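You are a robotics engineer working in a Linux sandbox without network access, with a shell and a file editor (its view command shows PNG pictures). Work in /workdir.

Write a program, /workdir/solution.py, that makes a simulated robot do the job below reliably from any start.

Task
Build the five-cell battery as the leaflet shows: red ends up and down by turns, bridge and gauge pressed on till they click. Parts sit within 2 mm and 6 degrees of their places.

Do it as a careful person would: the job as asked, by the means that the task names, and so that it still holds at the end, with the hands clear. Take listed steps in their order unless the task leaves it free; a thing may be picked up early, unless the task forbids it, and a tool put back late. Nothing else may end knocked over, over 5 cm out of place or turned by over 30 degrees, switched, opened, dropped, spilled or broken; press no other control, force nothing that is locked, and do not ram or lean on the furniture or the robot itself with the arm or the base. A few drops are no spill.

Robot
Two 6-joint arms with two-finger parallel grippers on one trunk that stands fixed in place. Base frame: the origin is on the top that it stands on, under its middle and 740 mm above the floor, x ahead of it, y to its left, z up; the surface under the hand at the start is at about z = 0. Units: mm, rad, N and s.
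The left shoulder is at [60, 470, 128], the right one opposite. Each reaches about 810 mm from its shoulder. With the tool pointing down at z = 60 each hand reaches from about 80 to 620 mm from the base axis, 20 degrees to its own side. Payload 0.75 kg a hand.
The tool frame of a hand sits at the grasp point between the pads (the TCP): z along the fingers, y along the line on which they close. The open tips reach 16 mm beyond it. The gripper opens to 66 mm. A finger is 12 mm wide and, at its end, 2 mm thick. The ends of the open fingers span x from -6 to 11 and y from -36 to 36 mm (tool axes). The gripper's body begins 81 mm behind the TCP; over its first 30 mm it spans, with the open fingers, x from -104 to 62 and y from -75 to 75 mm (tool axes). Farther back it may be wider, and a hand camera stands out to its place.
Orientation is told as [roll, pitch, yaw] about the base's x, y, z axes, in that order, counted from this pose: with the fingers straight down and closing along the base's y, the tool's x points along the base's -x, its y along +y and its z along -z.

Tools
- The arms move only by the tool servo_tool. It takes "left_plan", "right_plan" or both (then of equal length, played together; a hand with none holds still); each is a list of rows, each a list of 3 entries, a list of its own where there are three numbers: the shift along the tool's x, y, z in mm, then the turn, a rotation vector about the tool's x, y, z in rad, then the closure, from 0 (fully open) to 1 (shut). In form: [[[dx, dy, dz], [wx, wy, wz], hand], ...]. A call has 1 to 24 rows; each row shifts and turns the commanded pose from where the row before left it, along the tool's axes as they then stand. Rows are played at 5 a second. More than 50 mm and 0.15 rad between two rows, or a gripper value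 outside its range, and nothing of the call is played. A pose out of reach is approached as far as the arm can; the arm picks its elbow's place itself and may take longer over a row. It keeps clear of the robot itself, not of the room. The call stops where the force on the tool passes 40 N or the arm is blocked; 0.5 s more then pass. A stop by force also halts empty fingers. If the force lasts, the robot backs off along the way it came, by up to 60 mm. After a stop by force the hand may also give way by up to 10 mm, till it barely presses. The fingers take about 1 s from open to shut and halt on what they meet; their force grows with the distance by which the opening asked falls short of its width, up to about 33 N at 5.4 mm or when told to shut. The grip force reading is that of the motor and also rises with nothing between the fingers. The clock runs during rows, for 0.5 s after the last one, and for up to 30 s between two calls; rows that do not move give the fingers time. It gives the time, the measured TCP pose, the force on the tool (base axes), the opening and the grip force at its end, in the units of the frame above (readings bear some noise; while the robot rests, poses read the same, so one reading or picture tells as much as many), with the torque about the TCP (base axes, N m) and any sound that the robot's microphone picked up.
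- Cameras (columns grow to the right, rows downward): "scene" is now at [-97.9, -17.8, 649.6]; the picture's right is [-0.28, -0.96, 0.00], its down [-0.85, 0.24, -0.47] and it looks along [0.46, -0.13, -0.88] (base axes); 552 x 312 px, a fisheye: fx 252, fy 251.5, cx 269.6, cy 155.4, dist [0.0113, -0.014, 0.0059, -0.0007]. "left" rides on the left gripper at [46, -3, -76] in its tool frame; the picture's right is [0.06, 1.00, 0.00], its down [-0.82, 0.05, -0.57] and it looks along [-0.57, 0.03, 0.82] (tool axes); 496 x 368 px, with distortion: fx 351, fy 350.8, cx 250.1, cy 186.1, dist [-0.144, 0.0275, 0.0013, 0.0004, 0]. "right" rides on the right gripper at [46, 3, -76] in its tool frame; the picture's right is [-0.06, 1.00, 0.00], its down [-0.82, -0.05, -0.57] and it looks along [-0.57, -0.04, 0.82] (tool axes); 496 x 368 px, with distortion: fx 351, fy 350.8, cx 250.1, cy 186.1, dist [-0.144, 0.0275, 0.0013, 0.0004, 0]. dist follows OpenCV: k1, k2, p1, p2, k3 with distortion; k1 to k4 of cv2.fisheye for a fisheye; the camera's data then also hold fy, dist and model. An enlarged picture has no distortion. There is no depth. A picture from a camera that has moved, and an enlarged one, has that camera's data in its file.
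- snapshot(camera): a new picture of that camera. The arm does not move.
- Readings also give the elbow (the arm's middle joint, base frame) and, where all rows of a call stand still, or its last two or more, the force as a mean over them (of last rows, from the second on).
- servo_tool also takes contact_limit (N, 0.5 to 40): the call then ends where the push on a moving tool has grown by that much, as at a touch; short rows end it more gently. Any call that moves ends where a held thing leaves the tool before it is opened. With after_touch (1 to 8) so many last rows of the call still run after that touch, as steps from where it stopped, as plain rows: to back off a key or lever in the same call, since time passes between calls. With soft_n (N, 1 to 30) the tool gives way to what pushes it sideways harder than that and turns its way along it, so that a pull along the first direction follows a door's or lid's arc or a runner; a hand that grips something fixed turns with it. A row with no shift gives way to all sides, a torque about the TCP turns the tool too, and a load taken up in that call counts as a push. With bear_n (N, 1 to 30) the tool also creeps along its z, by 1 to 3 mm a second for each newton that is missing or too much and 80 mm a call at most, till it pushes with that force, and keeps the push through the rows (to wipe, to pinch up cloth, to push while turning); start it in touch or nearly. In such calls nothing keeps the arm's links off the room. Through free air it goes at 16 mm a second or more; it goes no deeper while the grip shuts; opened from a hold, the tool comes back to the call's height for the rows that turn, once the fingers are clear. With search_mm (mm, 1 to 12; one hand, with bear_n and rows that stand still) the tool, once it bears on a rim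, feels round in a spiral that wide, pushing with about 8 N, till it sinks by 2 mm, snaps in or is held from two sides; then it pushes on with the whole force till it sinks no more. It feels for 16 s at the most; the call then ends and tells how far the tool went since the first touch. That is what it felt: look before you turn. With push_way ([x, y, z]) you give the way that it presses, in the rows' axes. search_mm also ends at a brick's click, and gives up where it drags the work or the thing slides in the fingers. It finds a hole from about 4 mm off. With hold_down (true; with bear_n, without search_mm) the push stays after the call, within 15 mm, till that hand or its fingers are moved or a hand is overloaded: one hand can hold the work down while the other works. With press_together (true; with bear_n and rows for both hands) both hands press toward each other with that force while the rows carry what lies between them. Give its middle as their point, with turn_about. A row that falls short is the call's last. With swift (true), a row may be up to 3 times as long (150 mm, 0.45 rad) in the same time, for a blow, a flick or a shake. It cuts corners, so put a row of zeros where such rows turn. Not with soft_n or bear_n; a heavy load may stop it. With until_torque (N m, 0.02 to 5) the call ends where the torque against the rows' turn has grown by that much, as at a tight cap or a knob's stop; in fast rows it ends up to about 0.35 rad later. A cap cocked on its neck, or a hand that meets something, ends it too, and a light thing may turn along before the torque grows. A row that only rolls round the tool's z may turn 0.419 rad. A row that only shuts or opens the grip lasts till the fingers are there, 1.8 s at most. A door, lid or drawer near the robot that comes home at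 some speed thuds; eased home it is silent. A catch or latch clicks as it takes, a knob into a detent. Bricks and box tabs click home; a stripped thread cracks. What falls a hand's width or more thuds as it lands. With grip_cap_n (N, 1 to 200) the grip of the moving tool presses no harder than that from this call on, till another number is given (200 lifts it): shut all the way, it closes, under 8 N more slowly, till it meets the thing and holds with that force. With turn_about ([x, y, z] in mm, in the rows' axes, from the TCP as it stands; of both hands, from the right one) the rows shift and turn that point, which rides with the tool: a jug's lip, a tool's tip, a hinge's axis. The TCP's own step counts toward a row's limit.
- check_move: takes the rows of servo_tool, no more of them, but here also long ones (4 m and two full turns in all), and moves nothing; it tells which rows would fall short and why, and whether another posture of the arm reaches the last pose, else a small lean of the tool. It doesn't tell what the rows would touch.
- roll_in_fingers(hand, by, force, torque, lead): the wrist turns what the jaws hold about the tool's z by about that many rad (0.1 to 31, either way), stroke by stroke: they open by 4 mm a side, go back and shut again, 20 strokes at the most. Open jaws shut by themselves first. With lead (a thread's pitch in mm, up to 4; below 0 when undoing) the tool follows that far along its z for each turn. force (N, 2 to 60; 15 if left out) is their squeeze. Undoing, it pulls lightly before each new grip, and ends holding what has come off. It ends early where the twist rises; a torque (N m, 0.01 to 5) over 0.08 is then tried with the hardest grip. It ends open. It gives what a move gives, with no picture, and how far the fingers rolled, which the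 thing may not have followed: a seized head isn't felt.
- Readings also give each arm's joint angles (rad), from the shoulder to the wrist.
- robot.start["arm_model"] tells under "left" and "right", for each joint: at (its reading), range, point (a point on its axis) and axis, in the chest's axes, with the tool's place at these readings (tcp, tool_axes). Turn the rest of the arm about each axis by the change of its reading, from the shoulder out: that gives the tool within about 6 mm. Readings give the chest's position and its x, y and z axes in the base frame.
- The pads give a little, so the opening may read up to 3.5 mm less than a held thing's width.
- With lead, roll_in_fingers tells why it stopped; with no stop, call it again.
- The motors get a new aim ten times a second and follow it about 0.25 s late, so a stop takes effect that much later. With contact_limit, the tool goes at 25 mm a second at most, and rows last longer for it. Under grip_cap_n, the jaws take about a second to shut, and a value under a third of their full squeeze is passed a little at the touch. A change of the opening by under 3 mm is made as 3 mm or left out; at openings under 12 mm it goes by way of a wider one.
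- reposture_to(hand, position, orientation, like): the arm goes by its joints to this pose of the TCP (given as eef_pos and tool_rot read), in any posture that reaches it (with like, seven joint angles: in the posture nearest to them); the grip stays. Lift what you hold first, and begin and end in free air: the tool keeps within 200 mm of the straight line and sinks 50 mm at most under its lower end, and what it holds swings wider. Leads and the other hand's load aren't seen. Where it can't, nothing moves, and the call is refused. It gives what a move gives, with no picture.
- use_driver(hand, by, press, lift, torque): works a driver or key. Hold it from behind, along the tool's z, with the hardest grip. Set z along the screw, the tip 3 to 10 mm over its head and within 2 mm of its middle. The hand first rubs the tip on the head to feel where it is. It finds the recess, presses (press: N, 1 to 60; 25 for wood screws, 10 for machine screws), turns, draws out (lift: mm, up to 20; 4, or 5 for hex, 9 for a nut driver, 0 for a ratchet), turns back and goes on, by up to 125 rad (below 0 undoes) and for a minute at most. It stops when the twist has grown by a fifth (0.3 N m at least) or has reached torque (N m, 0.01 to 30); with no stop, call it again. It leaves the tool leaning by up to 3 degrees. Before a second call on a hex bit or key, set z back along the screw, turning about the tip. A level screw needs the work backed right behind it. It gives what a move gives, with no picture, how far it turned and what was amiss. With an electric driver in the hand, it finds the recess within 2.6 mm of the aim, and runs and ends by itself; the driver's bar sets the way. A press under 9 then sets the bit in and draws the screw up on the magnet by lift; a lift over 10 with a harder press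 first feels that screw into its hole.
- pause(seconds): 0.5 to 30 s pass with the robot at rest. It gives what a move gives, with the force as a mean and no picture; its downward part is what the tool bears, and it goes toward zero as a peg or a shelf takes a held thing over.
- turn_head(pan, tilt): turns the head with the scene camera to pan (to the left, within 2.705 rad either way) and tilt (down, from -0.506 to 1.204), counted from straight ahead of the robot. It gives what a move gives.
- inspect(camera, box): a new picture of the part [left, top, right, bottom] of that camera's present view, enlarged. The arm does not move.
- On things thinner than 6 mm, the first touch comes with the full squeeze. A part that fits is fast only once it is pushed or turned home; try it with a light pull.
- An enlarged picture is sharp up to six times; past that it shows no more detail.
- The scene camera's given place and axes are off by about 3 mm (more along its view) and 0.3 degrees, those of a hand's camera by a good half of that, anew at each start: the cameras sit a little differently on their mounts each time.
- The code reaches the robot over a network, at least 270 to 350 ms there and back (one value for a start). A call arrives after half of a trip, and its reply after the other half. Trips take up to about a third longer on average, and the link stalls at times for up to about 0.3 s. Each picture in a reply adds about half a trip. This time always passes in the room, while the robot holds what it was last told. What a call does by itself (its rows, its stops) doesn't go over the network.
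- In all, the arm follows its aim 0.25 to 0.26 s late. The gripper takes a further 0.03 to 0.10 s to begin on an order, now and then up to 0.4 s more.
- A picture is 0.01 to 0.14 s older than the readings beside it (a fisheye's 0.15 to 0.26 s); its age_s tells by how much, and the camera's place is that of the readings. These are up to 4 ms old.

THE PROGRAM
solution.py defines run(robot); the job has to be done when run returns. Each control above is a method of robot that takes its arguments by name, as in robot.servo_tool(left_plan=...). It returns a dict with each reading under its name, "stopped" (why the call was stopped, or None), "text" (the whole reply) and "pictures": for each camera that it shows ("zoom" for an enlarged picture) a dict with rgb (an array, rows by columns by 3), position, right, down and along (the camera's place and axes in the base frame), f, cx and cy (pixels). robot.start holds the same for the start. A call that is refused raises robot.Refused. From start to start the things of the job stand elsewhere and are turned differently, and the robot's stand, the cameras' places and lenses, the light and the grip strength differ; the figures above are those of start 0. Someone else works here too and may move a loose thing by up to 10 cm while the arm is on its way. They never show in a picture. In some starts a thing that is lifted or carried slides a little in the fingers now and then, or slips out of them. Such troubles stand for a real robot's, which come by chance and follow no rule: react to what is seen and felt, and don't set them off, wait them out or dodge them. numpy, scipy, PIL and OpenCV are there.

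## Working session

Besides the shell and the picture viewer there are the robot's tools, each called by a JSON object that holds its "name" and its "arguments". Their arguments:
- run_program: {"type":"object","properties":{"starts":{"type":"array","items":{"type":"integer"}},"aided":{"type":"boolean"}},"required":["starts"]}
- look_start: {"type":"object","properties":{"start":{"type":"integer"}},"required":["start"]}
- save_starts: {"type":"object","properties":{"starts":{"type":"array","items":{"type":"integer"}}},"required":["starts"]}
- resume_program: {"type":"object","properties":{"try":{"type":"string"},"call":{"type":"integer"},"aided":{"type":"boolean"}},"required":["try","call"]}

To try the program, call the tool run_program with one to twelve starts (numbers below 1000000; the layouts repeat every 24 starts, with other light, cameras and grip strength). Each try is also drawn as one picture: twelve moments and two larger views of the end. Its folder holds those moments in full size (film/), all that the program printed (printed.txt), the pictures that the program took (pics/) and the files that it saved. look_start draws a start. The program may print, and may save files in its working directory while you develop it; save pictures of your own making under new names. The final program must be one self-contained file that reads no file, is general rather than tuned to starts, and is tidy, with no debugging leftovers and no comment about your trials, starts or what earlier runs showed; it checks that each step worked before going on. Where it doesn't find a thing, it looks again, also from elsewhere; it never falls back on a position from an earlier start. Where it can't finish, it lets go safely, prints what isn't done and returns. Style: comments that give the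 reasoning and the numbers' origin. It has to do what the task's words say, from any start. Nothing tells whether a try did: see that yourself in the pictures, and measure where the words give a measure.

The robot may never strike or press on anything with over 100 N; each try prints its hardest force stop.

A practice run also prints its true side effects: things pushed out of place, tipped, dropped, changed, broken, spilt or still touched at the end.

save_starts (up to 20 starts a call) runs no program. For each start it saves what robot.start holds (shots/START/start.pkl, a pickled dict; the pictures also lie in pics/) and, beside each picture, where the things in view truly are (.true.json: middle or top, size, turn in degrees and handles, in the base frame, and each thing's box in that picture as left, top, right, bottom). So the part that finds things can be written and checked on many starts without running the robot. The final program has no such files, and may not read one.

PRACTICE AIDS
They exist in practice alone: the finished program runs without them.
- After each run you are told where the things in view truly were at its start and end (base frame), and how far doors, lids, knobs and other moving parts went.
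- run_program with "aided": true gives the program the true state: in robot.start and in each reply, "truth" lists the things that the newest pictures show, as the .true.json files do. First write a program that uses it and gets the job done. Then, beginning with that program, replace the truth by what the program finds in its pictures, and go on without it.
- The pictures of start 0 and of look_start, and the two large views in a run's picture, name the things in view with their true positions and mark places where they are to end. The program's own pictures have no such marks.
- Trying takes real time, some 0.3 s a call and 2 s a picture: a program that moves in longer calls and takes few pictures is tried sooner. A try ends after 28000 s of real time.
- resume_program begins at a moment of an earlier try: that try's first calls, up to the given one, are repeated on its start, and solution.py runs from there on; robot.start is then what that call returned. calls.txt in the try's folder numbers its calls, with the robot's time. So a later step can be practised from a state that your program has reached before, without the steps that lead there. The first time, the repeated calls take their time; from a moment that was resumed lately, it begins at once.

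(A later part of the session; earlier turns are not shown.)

```bash
cd /workdir; cat src/p8_*.py src/p9_*.py
```

```text
# ---------------------------------------------------------------- planning

Grip = namedtuple("Grip", "pose width")         # the tool's pose in the part's frame, and the part's width there
PAD = 2.5, 16                       # x of the fingers' middle and z of their tips, in the tool's frame
BACK_OFF = 45                       # from a grip to the pose from which it is looked at
STEEPEST = np.radians(57)           # a flatter tool has its camera on the table


def grips(points, width, bite, angles, across=np.eye(4)):
    """Grips that close along the part's y (turned by `across`) at these points, with the tips `bite` beyond them.

    The angles, in degrees about the closing line, count from a hand that comes down the part's z.
    """
    return [Grip(shift(*point) @ across @ turn(y=np.radians(angle)) @ DOWN @ turn(z=half) @ shift(-PAD[0], 0, bite - PAD[1]), width)
            for point, angle, half in product(points, angles, (0, np.pi))]


LENGTHWISE = turn(z=np.pi / 2)
GRIPS = {
    # Only the top 6.5 mm of the card and a gap of 18 mm in its middle are free of chips.
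    CARD: grips([(0, 0, 14.5)], 1.6, 4, (0,)),
    # A tip that leans on a lying cell clears the table by 2 mm.
    CELL: (grips([(0, 0, 20)], 18, 4, (0, 15, 37, 45, 53, 90)) + grips([(0, 0, -20)], 18, 4, (180, 165, 143, 135, 127, 90))
           + grips([(0, 0, 0)], 18, 4, (90, 70, 110)) + grips([(0, 0, 27), (0, 0, -27)], 18, 4, (90,))),
    SPACER: grips([(x, 0, 0) for x in (0, -24, 24)], 28, 2, (0,)),
    BRIDGE: grips([(x, 0, 0) for x in (0, -24, 24)], 32, 3, (0,)),
    # The gauge's lowest 5.2 mm go into the socket.
    GAUGE: (grips([(0, 0, 3)], 17.8, 3, (0,)) + grips([(0, 0, 3)], 34, 3, (0,), LENGTHWISE)
            + grips([(0, 0, 0)], 34, 2, (37, 45, 53, 90, 135, 180), LENGTHWISE) + grips([(0, 0, 0)], 17.8, 3, (45, 90), UPRIGHT))}
# The turns that leave a part as it was.
SYMMETRIES = {kind: [turn(z=angle) for angle in circle(count)]
              for kind, count in ((CARD, 1), (CELL, 24), (SPACER, 2), (BRIDGE, 1), (GAUGE, 2))}


def hull_points():
    """Points on the hand, the side of the finger that each belongs to, and the radius that closes the gaps between them."""
    pieces = [(piece, side, 10 if k else 4) for side in (1, -1) for k, piece in enumerate(finger(side, 0))]
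    pieces += [(piece, 0, 15) for piece in HAND]
    rows = np.array([(*point, side, (gap - 4) / 2) for piece, side, gap in pieces for point in studded(piece, gap)])
    return rows[:, :3], rows[:, 3:4] * (0, 0.5, 0), rows[:, 4]


HULL, HULL_SIDES, HULL_RADII = hull_points()


def room(points, radii, obstacles, enough):
    """The least gap between these balls and the table or the obstacles, which are (kind, pose)."""
    gap = min(enough, (points[:, 2] - radii).min())
    for kind, pose in obstacles:
        own = (points - pose[:3, 3]) @ pose[:3, :3]
        near = (abs(own - kind.middle) - kind.half).max(1) - radii < gap
        if near.any():
            gap = min(gap, (kind.distance(own[near]) - radii[near]).min())
    return gap


def clearance(joints, opening, obstacles, enough, load=np.zeros((0, 3))):
    """The room round the forearm, the hand and the points of its load.

    All is taken 2 mm higher than it is, since a fingertip that just clears a top is in no danger.
    """
    frames = links(joints)
    points = np.vstack([np.linspace(frames[2][:3, 3], frames[4][:3, 3], 8), apply(frames[5], np.vstack([HULL + opening * HULL_SIDES, load]))])
    return room(points + (0, 0, 2), np.r_[[48] * 8, HULL_RADII, np.zeros(len(load))], obstacles, enough)


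def strain(tool):
    """What a pose of the tool costs by itself: by its lean, and by joints near their ends."""
    lean = np.arccos(np.clip(-tool[2, 2], -1, 1))
    if lean > STEEPEST or abs(tool[2, 1]) > 0.45:       # the fingers have to close about level
        return np.inf
    postures = [joints_for(pose) for pose in (tool, tool @ shift(z=-BACK_OFF), shift(z=35) @ tool)]
    if not all(in_range(joints) for joints in postures):
        return np.inf
    spare = np.minimum(postures[0] - LOWEST, HIGHEST - postures[0])
    return 2 * lean ** 2 + 8 * tool[2, 1] ** 2 + np.exp(-spare / 0.12).sum() + 0.03 * postures[0][5] ** 2


def tightness(tool, width, obstacles):
    """What it costs that the open hand comes near other things, at a grip and on its way there."""
    gap = min(clearance(joints_for(tool @ shift(z=-back)), width + 5, obstacles, 10) + back / 12 for back in (0, 12, 28, BACK_OFF))
    return np.inf if gap < -1.5 else 6 * np.exp(-gap / 2.5)


def best_stance(kind, pose, grip, obstacles):
    """The cost of the best way to hold a part in this pose by this grip, and the symmetry that goes with it."""
    best = np.inf, None
    for cost, symmetry in sorted(((strain(pose @ s @ grip.pose), s) for s in SYMMETRIES[kind]), key=first):
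        if cost + 0.12 < best[0]:                       # 0.12 is the tightness in the open
            best = min(best, (cost + tightness(pose @ symmetry @ grip.pose, grip.width, obstacles), symmetry), key=first)
    return best


def stopovers(kind, obstacles):
    """The poses in which a part can be put down at the freest spot in front of the robot."""
    spots = grid((140, 300), (-330, 0), 20, 9)
    gaps = [room(spot[None] + (0, 0, 1e3), np.zeros(1), [(k, shift(z=1e3) @ pose) for k, pose in obstacles], 90) for spot in spots]
    x, y, _ = spots[np.argmax(gaps - 0.05 * np.linalg.norm(spots - (200, -200, 9), axis=1))]
    upright = [rest for rest, _ in kind.rests if abs(rest[2, 2]) > 0.5 and kind is CELL]
    return [resting(kind, rest, x, y, yaw, 0) for rest, _ in kind.rests
            for yaw in circle(1 if any(rest is other for other in upright) else 12)]


def next_move(kind, pose, goal, obstacles):
    """The grip to take a part by and the pose to bring it to: its goal, or a stopover where it can be gripped anew."""
    def table(at):
        return [best_stance(kind, at, grip, obstacles) for grip in GRIPS[kind]]

    def costs(at):
        return np.array([cost for cost, _ in table(at)])

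    picks = table(pose)
    # A grip far from the middle lets a part swing, and the last placing has to be the surest.
    taking = np.array([cost for cost, _ in picks]) + [0.02 * np.linalg.norm(apply(g.pose, (PAD[0], 0, 12))[:2]) for g in GRIPS[kind]]
    placing = 2 * costs(goal)
    total, target = taking + placing, goal
    if total.min() > REGRIP + 2 and kind is not CARD:
        stops = stopovers(kind, obstacles)
        at_stop = np.array([costs(stop) for stop in stops])
        onward = (at_stop + placing).min(1)
        onward = np.minimum(onward, REGRIP + ((at_stop[:, None] + at_stop[None]).min(2) + onward).min(1))
        ways = taking + at_stop + onward[:, None] + REGRIP
        if ways.min() < total.min():
            total, target = ways[ways.min(1).argmin()], stops[ways.min(1).argmin()]
    if not np.isfinite(total.min()):
        raise Trouble(f"no grip reaches the {kind.name}")
    grip = GRIPS[kind][total.argmin()]
    return Grip(picks[total.argmin()][1] @ grip.pose, grip.width), target, total.min()


REGRIP = 3


# ---------------------------------------------------------------- the job

Step = namedtuple("Step", "name kind seat depth")       # the part's pose in the holder, and how deep it goes in
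STEPS = [Step("the card", CARD, shift(0, -28, 25), 18.6),
         *[Step(f"a cell, red end up, in socket {k + 1}", CELL, shift(*SOCKETS[k], 38.6), 20) for k in (0, 2, 4)],
         *[Step(f"a cell, red end down, in socket {k + 1}", CELL, shift(*SOCKETS[k], 38.6) @ OVERTURNED, 20) for k in (1, 3)],
         Step("the spacer", SPACER, shift(z=52.3), 28.7),
         Step("the bridge", BRIDGE, shift(z=78), 6),
         Step("the gauge", GAUGE, shift(z=93.7), 5.2)]
SAFE = 25                           # the room that is kept on long moves


def lifted(pose, height):
    return shift(z=height) @ pose


class Job:
    def __init__(self, robot):
        self.robot, self.arm = robot, Arm(robot)
        if robot.start["left_eef_pos"][1] < 300:        # the left hand would be in the way, and in the view
            robot.reposture_to(hand="left", position=[330, 430, 260], orientation=[0, 0, 0], like=[0, 0, 0, 1.6, 0, 1.6, 0])
        self.sight = Sight(robot, self.arm)
        self.tool, self.holder = self.sight.tool, self.sight.holder
        self.held = self.grip = None
        self.built = []

    # ------------------------------------------------------------ moving

    def obstacles(self, *left_out):
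        return ([(thing.kind, thing.pose) for thing in self.sight.known(self.held, *left_out)]
                + [(kind, np.eye(4)) for kind in FIXTURES])

    def straight(self, tool, pace=0.2, **options):
        """Move the true tool along a line to this pose."""
        start = self.tool.pose
        move = twist(inv(start) @ tool)
        way = [joints_for(start @ step(share * move)) - self.tool.offsets for share in np.linspace(0, 1, 8)]
        self.arm.follow(paced(way, pace), **options)

    def travel(self, tool, opening=None):
        """Swing over to this pose by the joints, in an arch as low as the things in between allow."""
        start, goal = self.tool.joints, joints_for(tool)
        load = apply(self.held.local, self.held.kind.skin) if self.held else np.zeros((0, 3))
        obstacles, widest = self.obstacles(), max(self.arm.opening, opening or 0)
        shares = np.linspace(0, 1, 12 + int(3 * stride(start, goal)))
        arches = []
        for height, drawn_in in product((0, 0.1, 0.2, 0.35, 0.5), (0, 0.3)):
            way = start + np.outer(shares ** 2 * (3 - 2 * shares), goal - start)
            way += np.outer(np.sin(np.pi * shares), (0, -height - drawn_in, drawn_in, 0, 0, 0))
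            way = np.clip(way, np.min([LOWEST, start, goal], 0), np.max([HIGHEST, start, goal], 0))
            gaps = np.array([clearance(joints, widest, obstacles, SAFE, load) for joints in way])
            gone = np.cumsum([0] + [48 * stride(a, b) for a, b in zip(way, way[1:])])
            wanted = np.minimum(SAFE, np.minimum(gaps[0] + gone / 6, gaps[-1] + (gone[-1] - gone) / 6))
            arches.append(((gaps - wanted).min(), gaps.min(), way))
            if arches[-1][0] > -2:
                break
        _, gap, way = max(arches, key=first)
        if gap < -2:
            raise Trouble("there is no free way for the hand")
        self.arm.follow(paced(way - self.tool.offsets, 0.75), opening)

    def home_in(self, tool, point=(0, 0, 0), within=0.5, tries=3):
        """Correct the tool till this point of it is where it should be. The joints stick, so that may take a few tries."""
        for _ in range(tries):
            if np.linalg.norm(apply(self.tool.pose, point) - apply(tool, point)) < within:
                break
            self.straight(tool)

    # ------------------------------------------------------------ looking

    def look(self, things, head=False):
        """Measure these things with the hand's camera, and the head's if asked; gives those that were seen in place."""
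        seen = set()
        for camera in [self.sight.hand] + [self.sight.head] * head:
            picture = self.sight.photograph(camera, np.vstack([apply(thing.pose, thing.kind.skin) for thing in things]))
            seen |= {thing for thing in things if picture and self.sight.measure(picture, camera, thing)}
        return seen

    def viewpoint(self, point, distance, roll):
        """A pose that has the hand's camera looking at a point, with plenty of room and the wrist rolled about so."""
        obstacles, poses = self.obstacles(), []
        for yaw, pitch in product(circle(16), (0, 0.3)):
            pose = shift(*point) @ turn(z=yaw) @ turn(y=pitch) @ DOWN @ shift(z=-distance) @ turn(y=0) @ shift(x=0.5 * distance - 46, z=76)
            joints = joints_for(pose)
            if in_range(joints):
                poses.append((abs(joints[5] - roll) - clearance(joints, WIDE, obstacles, 45) / 10, pose))
        return min(poses, key=first)[1]

    def calibrate(self):
        """Look at the holder from three sides, which shows the errors of the joints and of the cameras."""
        for roll in (0, -1.3, 1.3):
            self.travel(self.viewpoint(apply(self.holder.pose, (0, 0, 20)), 215, roll))
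            if not self.look([self.holder]):
                self.lose(self.holder)

    def lose(self, thing):
        thing.local = None
        raise Trouble(f"the {thing.kind.name} is not where it was")

    # ------------------------------------------------------------ handling

    def pick(self, part, grip):
        sight = self.sight

        def tool_at(back):
            return part.pose @ grip.pose @ shift(z=-back)

        def opening():
            """As much room between the fingers and the part as they have on their far sides."""
            joints, obstacles = joints_for(tool_at(0)), self.obstacles(part)
            return grip.width + 2 * max((8, 6, 4, 2.5), key=lambda gap: min(gap, clearance(joints, grip.width + 2 * gap, obstacles, 10)))

        self.travel(tool_at(BACK_OFF), max(opening(), 14))
        if not self.look([part]):
            self.lose(part)
        if not np.isfinite(tightness(tool_at(0), grip.width, self.obstacles(part))):
            raise Trouble(f"the {part.kind.name} has to be gripped in another way")
        self.straight(tool_at(18), opening=opening())
        self.look([part])
        self.home_in(tool_at(18), within=1.2, tries=2)
        self.straight(tool_at(0))
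        self.home_in(tool_at(0), within=1.5, tries=1)
        self.arm.grip(0)
        if not -4 < self.arm.opening - grip.width < 2:
            raise Trouble(f"the fingers missed the {part.kind.name}")
        self.held, self.grip = part, grip
        sight.hand_over(part, self.tool)
        # The pads centre the part and turn it square to them.
        sight.loosen(part, spread([1, 3, 1, 0.06, 0.03, 0.1], grip.pose @ shift(z=12)))
        local, jacobian = sight.between(self.tool, part)
        square = [1, 3, 5]
        sight.observe((adjoint(inv(grip.pose)) @ jacobian)[square], -twist(local @ grip.pose)[square], np.diag([0.4, 0.02, 0.02]) ** 2)
        self.straight(lifted(self.tool.pose, 35), 0.3)

    def slipped(self, amount):
        """Allow for the part's having slid between the pads by about so many mm."""
        self.sight.loosen(self.held, spread(amount * np.array([1, 0.1, 1, 0.003, 0.04, 0.003]), inv(self.held.local) @ shift(z=12)))

    def release(self, parent):
        part, self.held = self.held, None
        self.sight.hand_over(part, parent)
        self.arm.grip(max(self.grip.width + 7, 13))
        self.sight.loosen(part, spread([1.5] * 3 + [0.03] * 3))
        self.straight(self.tool.pose @ shift(z=-BACK_OFF), 0.3)

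    def stance(self, goal):
        """Of the poses that come to this goal by the held part's symmetry, the one that is easiest to reach."""
        kind = self.held.kind
        cost, symmetry = best_stance(kind, goal, Grip(inv(self.held.local), self.grip.width), self.obstacles())
        if not np.isfinite(cost):
            raise Trouble(f"the {kind.name} cannot be brought there as it is held")
        return symmetry

    def put_down(self, goal):
        part = self.held
        goal = goal @ self.stance(goal)
        self.travel(lifted(goal, 35) @ inv(part.local))
        self.slipped(2)
        if not self.look([part], head=True):
            raise Trouble(f"the {part.kind.name} does not show in the fingers")
        self.straight(lifted(goal, 6) @ inv(part.local))
        self.straight(lifted(goal, -2) @ inv(part.local), 0.08, free=False)
        self.release(None)
        self.sight.settle(part)
        if not self.look([part]):
            self.lose(part)

    def insert(self, step_):
        part, holder = self.held, self.holder
        seat = step_.seat @ self.stance(holder.pose @ step_.seat)

        def tool_at(height):
            return lifted(holder.pose @ seat, height) @ inv(part.local)

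        def height():
            return part.pose[2, 3] - (holder.pose @ seat)[2, 3]

        self.travel(tool_at(step_.depth + 28))
        self.slipped(2)
        self.look([holder, part], head=True)
        self.straight(tool_at(step_.depth + 7))
        self.slipped(0.3)
        self.look([holder, part], head=True)
        nose = apply(part.local @ inv(seat), seat[:3, 3] * (1, 1, 0) + (0, 0, apply(seat, part.kind.corners)[:, 2].min()))
        self.home_in(tool_at(step_.depth + 2.5), nose)
        self.straight(tool_at(-4), 0.1, free=False)
        self.note("height", height())
        self.release(holder)
        self.look([holder, part], head=True)
        self.note("seat error", twist(inv(seat) @ part.local))
        self.built.append(part)

    def note(self, *what):
        pass

    def choose(self, step_):
        parts = [part for part in self.sight.known(*self.built) if part.kind is step_.kind]
        return max(parts, key=lambda part: part.pose[2, 2] * step_.seat[2, 2])

    def carry_out(self, step_):
        part = self.choose(step_)
        while part not in self.built:
            goal = self.holder.pose @ step_.seat
            grip, target, _ = next_move(part.kind, part.pose, goal, self.obstacles(part))
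            self.pick(part, grip)
            self.insert(step_) if target is goal else self.put_down(target)

    def build(self):
        self.sight.survey()
        self.calibrate()
        for step_ in STEPS:
            self.carry_out(step_)


def run(robot):
    Job(robot).build()
```

```bash
cd /workdir; cat dev/layer.py dev/dev.py dev/shots.py dev/plan.py dev/surv.py tmp/ex1.py tmp/ex2.py
```

```text
# ================= development layer =================
import pickle, time, traceback, os
np.set_printoptions(precision=2, suppress=True, linewidth=200)
LOG = open("log.txt", "w"); SHOTS = []; T0 = time.time(); NOW = [0., 0, ""]
def log(*a):
    print(f"{NOW[0]:.0f}s c{NOW[1]}", *[f"{x:.2f}" if isinstance(x, float) else x for x in a], file=LOG, flush=True)
class Proxy:
    def __init__(s, robot): s.r = robot; s.start = robot.start
    def __getattr__(s, name):
        def call(**k):
            r = getattr(s.r, name)(**k); NOW[1] += 1; NOW[0] = r.get("time") or NOW[0]
            extra = [l for l in r["text"].split("\n") if not l.startswith(("time", "left_", "right_", "chest", "head", "right joints", "taken", "left joints")) and "of its own" not in l]
            if extra: log("TEXT", name, extra)
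            return r
        return call
_rated = rated_fit; LAST = []
def rated_fit(picture, bodies, start, doubt, widest):
    m, fit = _rated(picture, bodies, start, doubt, widest); LAST.append((m, fit)); return m, fit
_measure = Sight.measure
def measure(self, picture, camera, thing, *a, **k):
    del LAST[:]
    bodies = self.bodies(camera, [thing] + self.known(thing)); prior, J = self.between(camera, thing); S = J @ self.doubt @ J.T
    v = _measure(self, picture, camera, thing, *a, **k)
    m, fit = max(LAST, key=first) if LAST else (0, None)
    cam = "hand" if camera is self.hand else "head"
    d = twist(inv(prior) @ fit.pose) if fit else np.zeros(6)
    log(f"  #{len(SHOTS)} {cam} {thing.kind.name} {v} m{m:.2f} q{fit.quality if fit else 0:.2f} moved", d[:3].round(1), np.degrees(d[3:]).round(1), "sig", np.sqrt(np.diag(S))[:3].round(1))
    SHOTS.append(dict(call=NOW[1], cam=cam, bodies=[(KINDS.index(k), p) for k, p in bodies], fit=fit.pose if fit else None, S=S, v=v, m=m,
                      png=cv2.imencode(".png", picture.rgb)[1], f=picture.f, centre=picture.centre, hidden=picture.hidden, pitch=picture.pitch, white=self.white[camera], phase=NOW[2], pose=camera.pose, tool=self.tool.pose, opening=self.arm.opening))
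    return v
Sight.measure = measure
def traced(cls, name, show=None):
    f = getattr(cls, name)
    def g(self, *a, **k):
        NOW[2] = name
        log(name, *[x.kind.name if isinstance(x, Node) else x.name if isinstance(x, Step) else "" for x in a])
        return f(self, *a, **k)
    setattr(cls, name, g)
for name in TRACED: traced(Job, name)
_follow = Arm.follow
def follow(self, rows, *a, **k):
    try: _follow(self, rows, *a, **k)
    finally:
        e = tool_pose(self.joints)[:3, 3] - tool_pose(rows[-1])[:3, 3]
        log(f"    follow n{len(rows)} at", tool_pose(self.joints)[:3, 3].round(), "err", e.round(1), "dq", ((self.joints - rows[-1]) * 1e3).round().astype(int), "F", self.reply["right_wrist_force"], "w", self.opening)
Arm.follow = follow
Job.note = lambda self, *a: log("NOTE", *a)
def save_state(job, tag):
    s = job.sight; nodes = [s.hand, s.head, *s.things]; index = lambda n: None if n is None else n.slot.start // 6
    pickle.dump(dict(call=NOW[1], nodes=[(index(n.parent), n.local) for n in nodes], offsets=s.tool.offsets, doubt=s.doubt, white=[s.white.get(s.hand), s.white.get(s.head)], mount=s.mount,
                     lens=[s.lens[s.hand], s.lens[s.head]], arm={k: v for k, v in vars(job.arm).items() if k != "robot"}, built=[index(p) for p in job.built]), open(f"state_{tag}.pkl", "wb"))
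    log("STATE", tag, "after call", NOW[1])
def load_state(robot, path):
    d = pickle.load(open(path, "rb")); job = Job.__new__(Job); job.robot = robot; NOW[1] = d["call"]
    job.arm = Arm.__new__(Arm); vars(job.arm).update(d["arm"]); job.arm.robot = robot
    s = job.sight = Sight.__new__(Sight); Belief.__init__(s, job.arm, KINDS); s.robot, s.arm = robot, job.arm
    s.holder, s.bridge, s.spacer, s.card, s.gauge, *s.cells = s.things[3:]
    every = [s.tool, s.hand, s.head, *s.things]
    for n, (p, local) in zip(every[1:], d["nodes"]): n.parent, n.local = (None if p is None else every[p]), local
    s.tool.offsets, s.doubt, s.mount, s.last_joints = d["offsets"], d["doubt"], d["mount"], job.arm.joints
    s.white = {s.hand: d["white"][0], s.head: d["white"][1]}; s.lens = {s.hand: d["lens"][0], s.head: d["lens"][1]}
    job.tool, job.holder, job.held, job.grip, job.built = s.tool, s.holder, None, None, [every[i] for i in d["built"]]
    return job
_carry = Job.carry_out
def carry_out(self, step_):
    k = [i for i, s in enumerate(STEPS) if s is step_][0]
    save_state(self, k)
    if k == STOP_AT: raise SystemExit
    log("offsets deg", np.degrees(self.tool.offsets), "mount", twist(inv(self.sight.mount) @ self.sight.hand.local)[:3])
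    return _carry(self, step_)
Job.carry_out = carry_out
_run = run
def run(robot):
    robot = Proxy(robot)
    try:
        if RESUME: EXPERIMENT(load_state(robot, RESUME))
        else: _run(robot)
    except SystemExit: pass
    except Exception: log(traceback.format_exc()); print(traceback.format_exc()[-300:])
    log("END real", time.time() - T0)
    pickle.dump(SHOTS, open("shots.pkl", "wb"))
import sys,pickle,json,glob,time
def load(*parts):
    for p in parts: exec(compile(open(glob.glob(f'/workdir/src/p{p}_*.py')[0]).read(),glob.glob(f'/workdir/src/p{p}_*.py')[0],'exec'),globals())
load(*[int(f.split("/p")[-1][0]) for f in sorted(glob.glob("/workdir/src/p*.py"))])
np.set_printoptions(precision=2,suppress=True,linewidth=180)
def sheet(ims,cols,out='/workdir/tmp/a.png'):
    H=max(i.shape[0] for i in ims);W=max(i.shape[1] for i in ims)
    m=np.zeros((H*((len(ims)+cols-1)//cols),W*cols,3),np.uint8)
    for k,i in enumerate(ims): m[k//cols*H:k//cols*H+i.shape[0],k%cols*W:k%cols*W+i.shape[1]]=i
    cv2.imwrite(out,m)
def overlay(pic,bodies,which=None,scale=1,gamma=0.7,text=None,crop=None):
    im=(255*(pic.rgb/255)**gamma).astype(np.uint8)[:,:,::-1].copy()
    hid=cv2.warpAffine(pic.hidden,np.array([[pic.pitch,0,0],[0,pic.pitch,0.]]),im.shape[1::-1],flags=cv2.INTER_NEAREST)>0; im[hid]=im[hid]//4*3+np.array([50,0,0],np.uint8)
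    im=cv2.resize(im,None,fx=scale,fy=scale,interpolation=cv2.INTER_CUBIC)
    for i in (range(len(bodies)) if which is None else which):
        E=visible_edges(pic,[bodies[i]]+bodies[:i]+bodies[i+1:])
        if not len(E.points): continue
        off,w=find_edges(pic,E,3)
        for k,uv in enumerate(E.pixels):
            good=w[k]>0.15 and abs(off[k])<1.2
            cv2.circle(im,tuple(np.round(((uv+.5)*scale-.5)*16).astype(int)),12,(0,255,0) if good else (0,0,255),-1,cv2.LINE_AA,4)
    if crop:
        c=(pic.pixels(apply(bodies[0][1],bodies[0][0].middle))*scale).astype(int)
        im=cv2.getRectSubPix(im,(crop,crop),(float(c[0]),float(c[1])))
    if text: cv2.putText(im,text,(3,14),0,0.45,(0,0,0),3); cv2.putText(im,text,(3,14),0,0.45,(0,255,255),1)
    return im
def truth(s):
    out={}
    for f in glob.glob(f'/workdir/shots/{s}/pics/000_*.true.json'):
        for t in json.load(open(f))['things']: out[(t['name'],tuple(t['centre']))]=t
    return list(out.values())
def tiles(s): return [e['r']['pictures']['zoom'] for e in pickle.load(open(f'/workdir/survey/{s}.pkl','rb'))[2:]]
def bundle(make,par,views,fixed=(),rounds=(5,4,3,3,2,2)):
    keys=[k for k in par if k not in fixed]
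    for reach in rounds:
        H=np.eye(len(keys)); b=np.zeros(len(keys)); K=make(**par)
        for v in views:
            pic=v['pic']; F=fit_edges(pic,[(K,v['T'])]+v.get('others',[]),v['T'],v['doubt'],(reach,reach))
            if F is None: continue
            v['T']=F.pose; v['q']=F.quality
            E=visible_edges(pic,[(K,v['T'])]+v.get('others',[])); off,w=find_edges(pic,E,reach); J=slopes(pic,v['T'],E.points,E.normals)
            eye=inv(v['T'])[:3,3]; P0=K.edges(eye)[:,:3]
            from scipy.spatial import cKDTree
            idx=cKDTree(P0).query(E.points)[1]; Jp=[]
            for k in keys:
                P1=v.setdefault('c',{}).get(k)
                key=(reach,k,tuple(par.values()))
                if key not in CACHE: CACHE[key]=make(**{**par,k:par[k]+1e-5})
                P1=CACHE[key].edges(eye)[:,:3]
                Jp.append((((P1-P0)/1e-5)[idx]*J[:,:3]).sum(1) if len(P1)==len(P0) else 0*w)
            Jp=np.array(Jp).T; w=w/(1+(off/(reach/2))**2)**2
            A=np.linalg.inv(J.T@(J*w[:,None])+np.linalg.inv(v['doubt'])); C=Jp.T@(J*w[:,None])
            H+=Jp.T@(Jp*w[:,None])-C@A@C.T; b+=Jp.T@(w*off)-C@A@(J.T@(w*off))
        for k,x in zip(keys,np.linalg.solve(H,b)): par[k]+=x
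    print({k:(round(float(par[k]),2),round(float(s),2)) for k,s in zip(keys,np.sqrt(np.diag(np.linalg.inv(H))))}); print('quality',np.array([v.get('q',0) for v in views]))
CACHE={}
def fisheye_rays(s,uv):
    K=np.array([[s['f'],0,s['cx']],[0,s['fy'],s['cy']],[0,0,1]])
    return cv2.fisheye.undistortPoints(np.array(uv,float)[None],K,np.array(s['dist'],float))[0]
class FakeScene:
    def __init__(s,n):
        L=pickle.load(open(f'/workdir/survey/{n}.pkl','rb')); s.full=L[1]['r']['pictures']['scene']; s.tiles=[e['r']['pictures']['zoom'] for e in L[2:]]
    def zoom(s,box):
        l,t,r,b=box; xy=fisheye_rays(s.full,[(l,t),(r,t),(l,b),(r,b)]); lo,hi=xy.min(0),xy.max(0)
        f=min(552/(hi-lo).max(),2060); c=275.5-f*(lo+hi)/2
        out=np.zeros((552,552,3),np.uint8)
        for d in s.tiles:
            k=f/d['f']; rgb=d['rgb'] if k>0.7 else cv2.GaussianBlur(d['rgb'],(0,0),0.45/k)
            M=np.array([[k,0,c[0]-k*d['cx']],[0,k,c[1]-k*d['cy']]])
            im=cv2.warpAffine(rgb,M,(552,552),flags=cv2.INTER_CUBIC); m=np.zeros((552,552),np.uint8); m[4:-4,4:-4]=1
            m=cv2.warpAffine(m,M,(552,552),flags=cv2.INTER_NEAREST)>0; out[m]=im[m]
        return {**s.tiles[0],'rgb':out,'f':f,'cx':c[0],'cy':c[1]}
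    def at(s,P,half=45):
        d=apply(inv(camera_pose(s.full)),P); r=np.hypot(*d[:2]); u=np.array([s.full['cx'],s.full['cy']])+s.full['f']*np.arctan2(r,d[2])*d[:2]/r
        return s.zoom([*(u-half),*(u+half)])

class FakeRobot:
    def __init__(s,n):
        s.scene=FakeScene(n); s.start=pickle.load(open(f'/workdir/shots/{n}/start.pkl','rb')); s.n=0
    def turn_head(s,**k): pass
    def snapshot(s,camera): return {'pictures':{'scene':s.scene.full}}
    def inspect(s,camera,box): s.n+=1; return {'pictures':{'zoom':s.scene.zoom(box)}}
NAMES={'holder':'cell holder','card':'green protection card','cell':'purple lithium cell','spacer':'orange cell spacer','bridge':'orange contact bridge','gauge':'charge gauge module','parts board':'pack parts board','leaflet':'battery leaflet'}
def against(things,tr):
    out=[]
    for t in things:
        if t.local is None: out.append(f'{t.kind.name}:MISSING'); continue
        c=apply(t.pose,t.kind.middle); cand=[a for a in tr if a['name']==NAMES.get(t.kind.name)]
        if not cand or t.kind is LEAFLET: 
            if cand: out.append(f"leaf({t.pose[0,3]-cand[0]['centre'][0]:.0f},{t.pose[1,3]-cand[0]['centre'][1]:.0f})")
            continue
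        a=min(cand,key=lambda a:np.linalg.norm(np.array(a['centre'])-c)); d=c-a['centre']
        tilt=np.degrees(np.arccos(np.clip(t.pose[2,2],-1,1))); yaw=np.degrees(np.arctan2(t.pose[1,0],t.pose[0,0]))
        per=360 if t.kind in (HOLDER,CARD,BRIDGE,BOARD) else 180
        dy=(yaw-a['yaw']+per/2)%per-per/2 if not (t.kind is CELL and abs(a['tilt']-90)>45) else 0
        out.append(f"{t.kind.name[:4]}({d[0]:.0f},{d[1]:.0f},{d[2]:.0f} y{dy:.0f} t{tilt-a['tilt']:.0f})")
    return ' '.join(out)
COL=np.array([(200,200,200),(0,0,0),(0,128,255),(200,60,140),(0,0,255),(0,200,0),(120,190,220)],np.uint8)
def classes(pic):
    im=COL[pic.paints]; im[pic.hidden>0]=(255,200,120)
    return cv2.resize(im,None,fx=pic.pitch,fy=pic.pitch,interpolation=cv2.INTER_NEAREST)[:pic.size[1],:pic.size[0]]
from dev import *
def shot_picture(s):
    d=dict(f=s['f'],cx=s['centre'][0],cy=s['centre'][1],rgb=cv2.imdecode(s['png'],1),right=[1,0,0],down=[0,1,0],along=[0,0,1],position=[0,0,0])
    p=Picture(d,s['white'],s['pitch']); p.hidden=s['hidden']; return p
def shot_bodies(s,fit=True):
    b=[(KINDS[k],p) for k,p in s['bodies']]
    if fit and s['fit'] is not None: b[0]=(b[0][0],s['fit'])
    return b
def shots_of(run): return pickle.load(open(glob.glob(f'/workdir/runs/{run}*/shots.pkl')[0],'rb'))
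if __name__=='__main__':
    S=shots_of(sys.argv[1]); ims=[]; idx=[]
    for a in sys.argv[2:]:
        if '-' in a: lo,hi=a.split('-'); idx+=range(int(lo),min(int(hi)+1,len(S)))
        else: idx.append(int(a))
    for i in idx:
        s=S[i]; b=shot_bodies(s); im=overlay(shot_picture(s),b,[0],text=f"{i} {s['phase']} {b[0][0].name} {s['v']} m{s['m']:.2f}")
        if im.shape[0]>400: im=cv2.resize(im,(400,400),interpolation=cv2.INTER_AREA)
        ims.append(im)
    sheet(ims,3)
from dev import *
SEATS=[(CARD,shift(0,-28,25))]+[(CELL,shift(x,0,38.6)) for x in (-48,0,48)]+[(CELL,shift(x,0,38.6)@OVERTURNED) for x in (-24,24)]+[(SPACER,shift(z=52.3)),(BRIDGE,shift(z=78)),(GAUGE,shift(z=93.7))]
for s in map(int,sys.argv[1:]):
    P=pickle.load(open(f'/workdir/tmp/surv{s}.pkl','rb'))[:13]; H=P[3]; done=set(); out=[]; t0=time.time()
    for kind,seat in SEATS:
        goal=H@seat
        c=[i for i,k in enumerate(KINDS) if k is kind and i not in done]
        if kind is CELL: c=[i for i in c if (P[i][2,2]<-.7)==(seat[2,2]<0)]; c.sort(key=lambda i:-abs(P[i][2,2]))
        i=c[0]; txt=kind.name[:2]+':'
        for n in range(4):
            obs=[(k,P[j]) for j,k in enumerate(KINDS) if j!=i]+[(k,np.eye(4)) for k in FIXTURES]
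            try: g,t,cost=next_move(kind,P[i],goal,obs)
            except Trouble: txt+='NONE'; break
            T=P[i]@g.pose; gap=clearance(joints_for(T),g.width+5,obs,10)
            txt+=f"{'>' if n else ''}{cost:.0f}"+(f"/{np.degrees(np.arccos(-T[2,2])):.0f}d" if T[2,2]>-.98 else '')+(f'g{gap:.1f}' if gap<3 else '')
            P[i]=t
            if t is goal: break
        P[i]=goal; done.add(i); out.append(txt)
    print(s,f'{time.time()-t0:.0f}s',' '.join(out),flush=True)
from dev import *
ims=[]
for s in map(int,sys.argv[1:]):
    r=FakeRobot(s); t0=time.time(); S=Sight(r,Arm(r)); S.survey()
    print(s,f'{time.time()-t0:.0f}s n={r.n}',against(S.things,truth(s)),flush=True)
    pickle.dump([(t.local) for t in S.things]+[S.head.local,S.doubt],open(f'/workdir/tmp/surv{s}.pkl','wb'))
    pic=S.photograph(S.head,grid((130,430),(-520,100),30))
    ims.append(overlay(pic,S.bodies(S.head,S.known()),text=str(s)))
sheet(ims,2)
def EXPERIMENT(self):
    step_=STEPS[7]; part=self.choose(step_); holder=self.holder
    grip,target,_=next_move(part.kind,part.pose,holder.pose@step_.seat,self.obstacles(part)); self.pick(part,grip)
    seat=step_.seat
    def tool_at(height): return lifted(holder.pose @ seat, height) @ inv(part.local)
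    def height(): return part.pose[2, 3] - (holder.pose @ seat)[2, 3]
    self.travel(tool_at(34)); self.slipped(2); self.look([holder, part], head=True)
    self.straight(tool_at(14)); self.slipped(0.3); self.look([holder, part], head=True)
    self.home_in(tool_at(9))
    for h in (5,2,0,-2,-4,-6,-8,-10):
        self.straight(tool_at(h),0.1,free=False); log('aim',h,'height',height())
        if h in (0,-4,-10): self.slipped(1); self.look([holder,part],head=True); log('seen',twist(inv(holder.pose@seat)@part.pose))
    self.straight(tool_at(height()),0.1,free=False)
    self.release(holder); self.look([holder, part], head=True); log('seen',twist(inv(holder.pose@seat)@part.pose))
    self.built.append(part); save_state(self,8)
def build(self):
    self.sight.survey(); self.calibrate()
    for k in (6,7):
        step_=STEPS[k]; part=self.choose(step_); home=part.pose
        grip,target,_=next_move(part.kind,part.pose,self.holder.pose@step_.seat,self.obstacles(part))
        try:
            self.pick(part,grip); a=self.tool.pose; b=lifted(self.holder.pose@step_.seat,45)@grip.pose
            for n,p in enumerate([None,b,a,b,a,b,a]):
                if p is not None: self.travel(p)
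                self.slipped(2); self.look([part]); e=twist(grip.pose@part.local); log('INHAND',part.kind.name,n,e[:3].round(1),np.degrees(e[3:]).round(1),self.arm.opening,self.arm.reply['right_grasp_force'])
            self.put_down(home)
        except Trouble as e:
            log('TROUBLE',e); self.held=None; part.local=None; part.parent=None; self.arm.grip(50)
Job.build=build
```

```bash
cd /workdir; sed -n 1,200p runs/015_start8/log.txt | grep -v "stops so far: 1, the hardest at 41 N'\]$" | cut -c1-220 | sed -n 14,80p; cd dev; python shots.py 015_start8 13-21; cp ../tmp/a.png ../tmp/b.png; python shots.py 015_start13 8-15; cat ../runs/015_start13/log.txt | cut -c1-200
```

```text
1s c20 calibrate
32s c21     follow n9 at [ 292. -253.  168.] err [-0.4 -2.1 -3.5] dq [-1  4  9 -5 -1  0] F [1.4, 1.2, 1.8] w 65.90
32s c22   #13 hand holder True m0.80 q0.89 moved [-0.5 -8.8  0.3] [-1.7  0.2 -1.2] sig [13.9 13.8 10.7]
36s c23     follow n13 at [ 330. -290.  162.] err [0.3 1.2 1.4] dq [ 0 -2 -3  4 -1  1] F [4.1, 2.1, 1.5] w 65.90
36s c24   #14 hand holder True m0.82 q0.75 moved [-1.1  0.6 -0.3] [-0.1  0.2 -0.1] sig [2.7 2.7 1.5]
43s c25     follow n23 at [ 247. -209.  159.] err [-0.8  1.6 -0.9] dq [11  8 -6 -9  5 13] F [1.0, 1.5, 0.3] w 65.90
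43s c26   #15 hand holder True m0.96 q0.95 moved [ 0.6 -0.8 -0.5] [-0.   0.2 -0.1] sig [2.6 2.5 1.7]
43s c26 pick spacer 
49s c27     follow n20 at [ 281. -466.   72.] err [ 0.3 -1.6  1.7] dq [-15  -6  -1  10   3 -18] F [3.2, 1.0, -0.5] w 40.00
49s c28   #16 hand spacer True m0.89 q0.80 moved [1.3 0.5 0.3] [ 0.1 -0.1 -0. ] sig [2.3 2.8 1.7]
52s c29     follow n4 at [ 280. -465.   42.] err [-1.   0.9 -1.3] dq [ -3   5   1  11   1 -10] F [0.6, -1.0, 2.2] w 40.00
52s c30   #17 hand spacer False m0.10 q0.04 moved [ 0.  -0.3 -0. ] [ 0. -0.  0.] sig [0.4 0.5 0.6]
54s c31     follow n2 at [ 281. -465.   43.] err [-0.   0.5 -0.5] dq [ 3  4 -2 -2  1  4] F [-0.5, -1.4, -2.8] w 40.00
56s c32 TEXT servo_tool ['stops so far: 1, the hardest at 41 N', 'stopped in row 4 (right hand): the force on the tool passed its limit at 41 N (the readings are from after the stop); the commanded pose is now the measur
56s c32     follow n3 at [ 283. -465.   31.] err [2.  0.7 6.3] dq [  3 -16 -13   0  24   4] F [1.7, -0.2, 4.6] w 39.80
56s c32 TROUBLE the arm stopped: stopped in row 4 (right hand): the force on the tool passed its limit at 41 N (the readings are from after the stop); the commanded pose is now the measured one
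58s c33 pick bridge 
68s c35     follow n33 at [ 338. -415.   75.] err [0.2 0.4 3.7] dq [ 10  -7  -7 -15  13  14] F [-3.6, -1.1, -0.3] w 44.00
68s c36   #18 hand bridge True m0.98 q0.97 moved [ 1.3 -0.1 -0.1] [ 0.1 -0.  -0.1] sig [2.1 2.4 1.9]
71s c37     follow n5 at [ 339. -417.   41.] err [ 0.7 -2.2 -2.7] dq [  0   7   3 -15 -10   2] F [0.8, 0.3, 2.8] w 44.00
71s c38   #19 hand bridge True m0.97 q0.95 moved [ 0.1 -0.  -0.2] [0.  0.1 0.1] sig [0.5 0.5 0.6]
73s c39     follow n2 at [ 339. -414.   43.] err [ 1.2  0.6 -0.3] dq [ 1  2 -1  0 -5  3] F [-0.1, -0.3, -2.5] w 44.00
74s c40     follow n2 at [ 338. -416.   45.] err [ 0.2 -1.7  1.4] dq [-5 -2 -3 -1  7 -6] F [3.3, -0.5, -1.9] w 44.00
76s c41     follow n4 at [ 338. -415.   27.] err [0.4 0.1 1.1] dq [ 0 -1 -4  0  6  6] F [0.9, -0.4, 1.3] w 44.00
79s c43     follow n4 at [ 338. -416.   62.] err [ 0.4 -1.6 -0.1] dq [-6  0  0  0 -1 -8] F [-0.6, 0.3, -2.6] w 31.50
79s c44   #20 hand bridge True m0.94 q0.89 moved [-0.3 -0.1 -0.6] [-0.3  0.5  0.3] sig [2.3 0.7 2.3]
79s c44 INHAND bridge 0 [-0.4 -0.1 -1.3] [-0.3  0.3  0.3] 31.50 33.00
84s c45     follow n17 at [ 307. -234.  133.] err [-0.4 -0.7 -3.5] dq [ 2  8  2 -6  1  8] F [-3.1, -2.6, -1.3] w 31.50
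84s c46   #21 hand bridge True m0.95 q0.92 moved [ 0.5 -0.2  1. ] [-0.1 -0.4 -0.2] sig [2.  0.3 2. ]
84s c46 INHAND bridge 1 [ 0.1 -0.2 -0.3] [-0.5 -0.   0.1] 31.50 33.10
90s c47     follow n17 at [ 339. -416.   64.] err [ 0.8 -0.1  2.9] dq [ -2 -12   1   3  -3 -14] F [3.7, 0.8, -0.6] w 31.50
90s c48   #22 hand bridge True m0.95 q0.90 moved [-0.4  0.1 -1. ] [-0.1  0.3  0.2] sig [2.  0.2 2. ]
90s c48 INHAND bridge 2 [-0.3 -0.1 -1.3] [-0.5  0.3  0.2] 31.50 33.20
95s c49     follow n17 at [ 310. -233.  133.] err [ 2.1  0.4 -2.9] dq [ 0 14 -7 -6  1  8] F [-2.3, -2.1, -1.7] w 31.00
95s c50   #23 hand bridge True m0.85 q0.74 moved [-1.  -0.1 -2.4] [-0.   0.  -0.3] sig [2.  0.2 2. ]
95s c50 INHAND bridge 3 [-1.3 -0.2 -3.7] [-0.6  0.3  0. ] 31.00 32.50
100s c51     follow n17 at [ 337. -418.   65.] err [-1.2 -1.7  3. ] dq [ -6 -14   4   1   5  -4] F [-3.4, -0.8, 0.7] w 31.00
100s c52   #24 hand bridge True m0.96 q0.92 moved [-0.3  0.2 -1.7] [-0.  -0.5  0.1] sig [2.1 0.2 2. ]
100s c52 INHAND bridge 4 [-1.6 -0.1 -5.3] [-0.6 -0.2  0.1] 31.00 33.20
105s c53     follow n17 at [ 307. -231.  133.] err [-0.2  2.3 -3.1] dq [ 8 11 -3 -5 -3  9] F [-2.2, -2.9, -2.1] w 31.00
105s c54   #25 hand bridge True m0.95 q0.93 moved [ 0.3 -0.1  0.9] [ 0.1 -0.3 -0.1] sig [2.1 0.2 2. ]
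105s c54 INHAND bridge 5 [-1.3 -0.2 -4.5] [-0.5 -0.5 -0.1] 31.00 33.60
111s c55     follow n17 at [ 339. -416.   64.] err [0.6 0.1 2.2] dq [-1 -4 -5  2  7 -3] F [-3.7, -0.1, -0.5] w 31.00
111s c56   #26 hand bridge True m0.96 q0.91 moved [-0.3  0.1 -0.9] [0.  0.3 0.1] sig [2.1 0.2 2. ]
111s c56 INHAND bridge 6 [-1.6 -0.1 -5.4] [-0.5 -0.2  0. ] 31.00 32.40
111s c56 put_down 
113s c57     follow n2 at [ 338. -414.   67.] err [ 1.  -1.2  0.6] dq [-6 -4  3  1 -7 -6] F [-0.8, -1.0, -3.7] w 31.00
113s c58   #27 hand bridge True m0.96 q0.92 moved [-0.   0.  -0.1] [-0.  0.  0.] sig [2.1 0.2 2. ]
113s c59   #28 head bridge True m0.92 q0.89 moved [ 0.8 -2.  -0.8] [0.3 0.1 0. ] sig [2.  2.6 2.5]
116s c60     follow n5 at [ 336. -415.   37.] err [ 0.  -0.3 -0.1] dq [ 0 -2  3 -1 -5 -4] F [0.4, 0.3, 1.3] w 31.00
118s c61     follow n4 at [ 335. -414.   30.] err [-0.6  0.2  1.3] dq [ 0 -3 -2  2  9 -2] F [-1.4, 0.7, 9.4] w 31.00
118s c61 release 
121s c63     follow n5 at [ 337. -414.   73.] err [ 1.2 -0.1 -1.2] dq [-1  9 -6 -1  2 -2] F [-0.5, 0.7, -2.0] w 39.00
121s c64   #29 hand bridge True m0.97 q0.95 moved [ 0.6 -3.3  0.6] [ 0.4 -0.5 -0.5] sig [1.6 1.6 1.1]
121s c64 END real 197.81
4s c5   #0 head leaflet True m0.93 q0.88 moved [ 0.  -0.1 -0.3] [-0.1 -0.1 -0. ] sig [26.1 11.6 18.4]
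4s c8   #1 head parts board True m0.90 q0.90 moved [ 3.6  3.5 -8.8] [-0.5  0.1 -0.1] sig [20.6 20.6  2.7]
4s c12   #2 head rack True m0.78 q0.73 moved [-0.1  0.7 -1.3] [-0.2 -0.   0. ] sig [20.4 20.4  2. ]
4s c13   #3 head holder True m0.98 q0.96 moved [ 2.6 -0.8 -4.2] [-0.  -0.1  0.1] sig [20.4 20.4  1.5]
4s c14   #4 head bridge True m0.99 q0.99 moved [ 0.3  0.3 -0.5] [ 0.  -0.1 -0. ] sig [20.4 20.4  4.2]
4s c15   #5 head spacer True m0.98 q0.96 moved [0.5 0.5 0.9] [ 0.1 -0.1  0.1] sig [20.3 20.4  4.2]
4s c16   #6 head card True m0.79 q0.80 moved [-0.9 -0.8  1.2] [-0.4  0.6  0.2] sig [20.3 20.3  4.2]
4s c18   #7 head gauge True m0.97 q0.97 moved [-1.  -1.9 -2.7] [ 0.2 -0.2  0.3] sig [20.3 20.3  4.2]
4s c19   #8 head cell True m0.89 q0.81 moved [-0.6  1.1 -0. ] [ 0.1  0.1 -0. ] sig [20.3  4.2 20.3]
4s c20   #9 head cell True m0.89 q0.81 moved [ 0.  -0.3  0.1] [ 0.2 -0.  -0. ] sig [19.4  7.  20.3]
4s c21   #10 head cell True m0.89 q0.90 moved [-0.  -0.1 -0.6] [ 0.7  0.1 -0. ] sig [20.3 20.2  4.2]
4s c22   #11 head cell True m0.87 q0.84 moved [-0.8  0.4 -1.1] [-0.2 -0.3  0. ] sig [20.3 20.3  4.1]
4s c23   #12 head cell True m0.92 q0.86 moved [-0.5 -0.2  0.8] [-0. -0. -0.] sig [20.3 20.3  4.1]
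4s c23 calibrate
38s c24     follow n9 at [ 276. -199.  168.] err [-1.1  1.9 -2.9] dq [10 11 -3 -6  2  9] F [-1.8, -3.0, -1.3] w 66.00
38s c25   #13 hand holder False m0.45 q0.19 moved [56. 13. 21.] [ 3.8 -6.2 -2.2] sig [13.8 14.2 11.2]
38s c25 Traceback (most recent call last):
  File "solution.py", line 1372, in run
    else: _run(robot)
          ~~~~^^^^^^^
  File "solution.py", line 1277, in run
    Job(robot).build()
    ~~~~~~~~~~~~~~~~^^
  File "solution.py", line 1281, in build
    self.sight.survey(); self.calibrate()
                         ~~~~~~~~~~~~~~^^
  File "solution.py", line 1332, in g
    return f(self, *a, **k)
  File "solution.py", line 1155, in calibrate
    self.lose(self.holder)
    ~~~~~~~~~^^^^^^^^^^^^^
  File "solution.py", line 1159, in lose
    raise Trouble(f"the {thing.kind.name} is not where it was")
<run_path>.Trouble: the holder is not where it was

38s c25 END real 67.22
```

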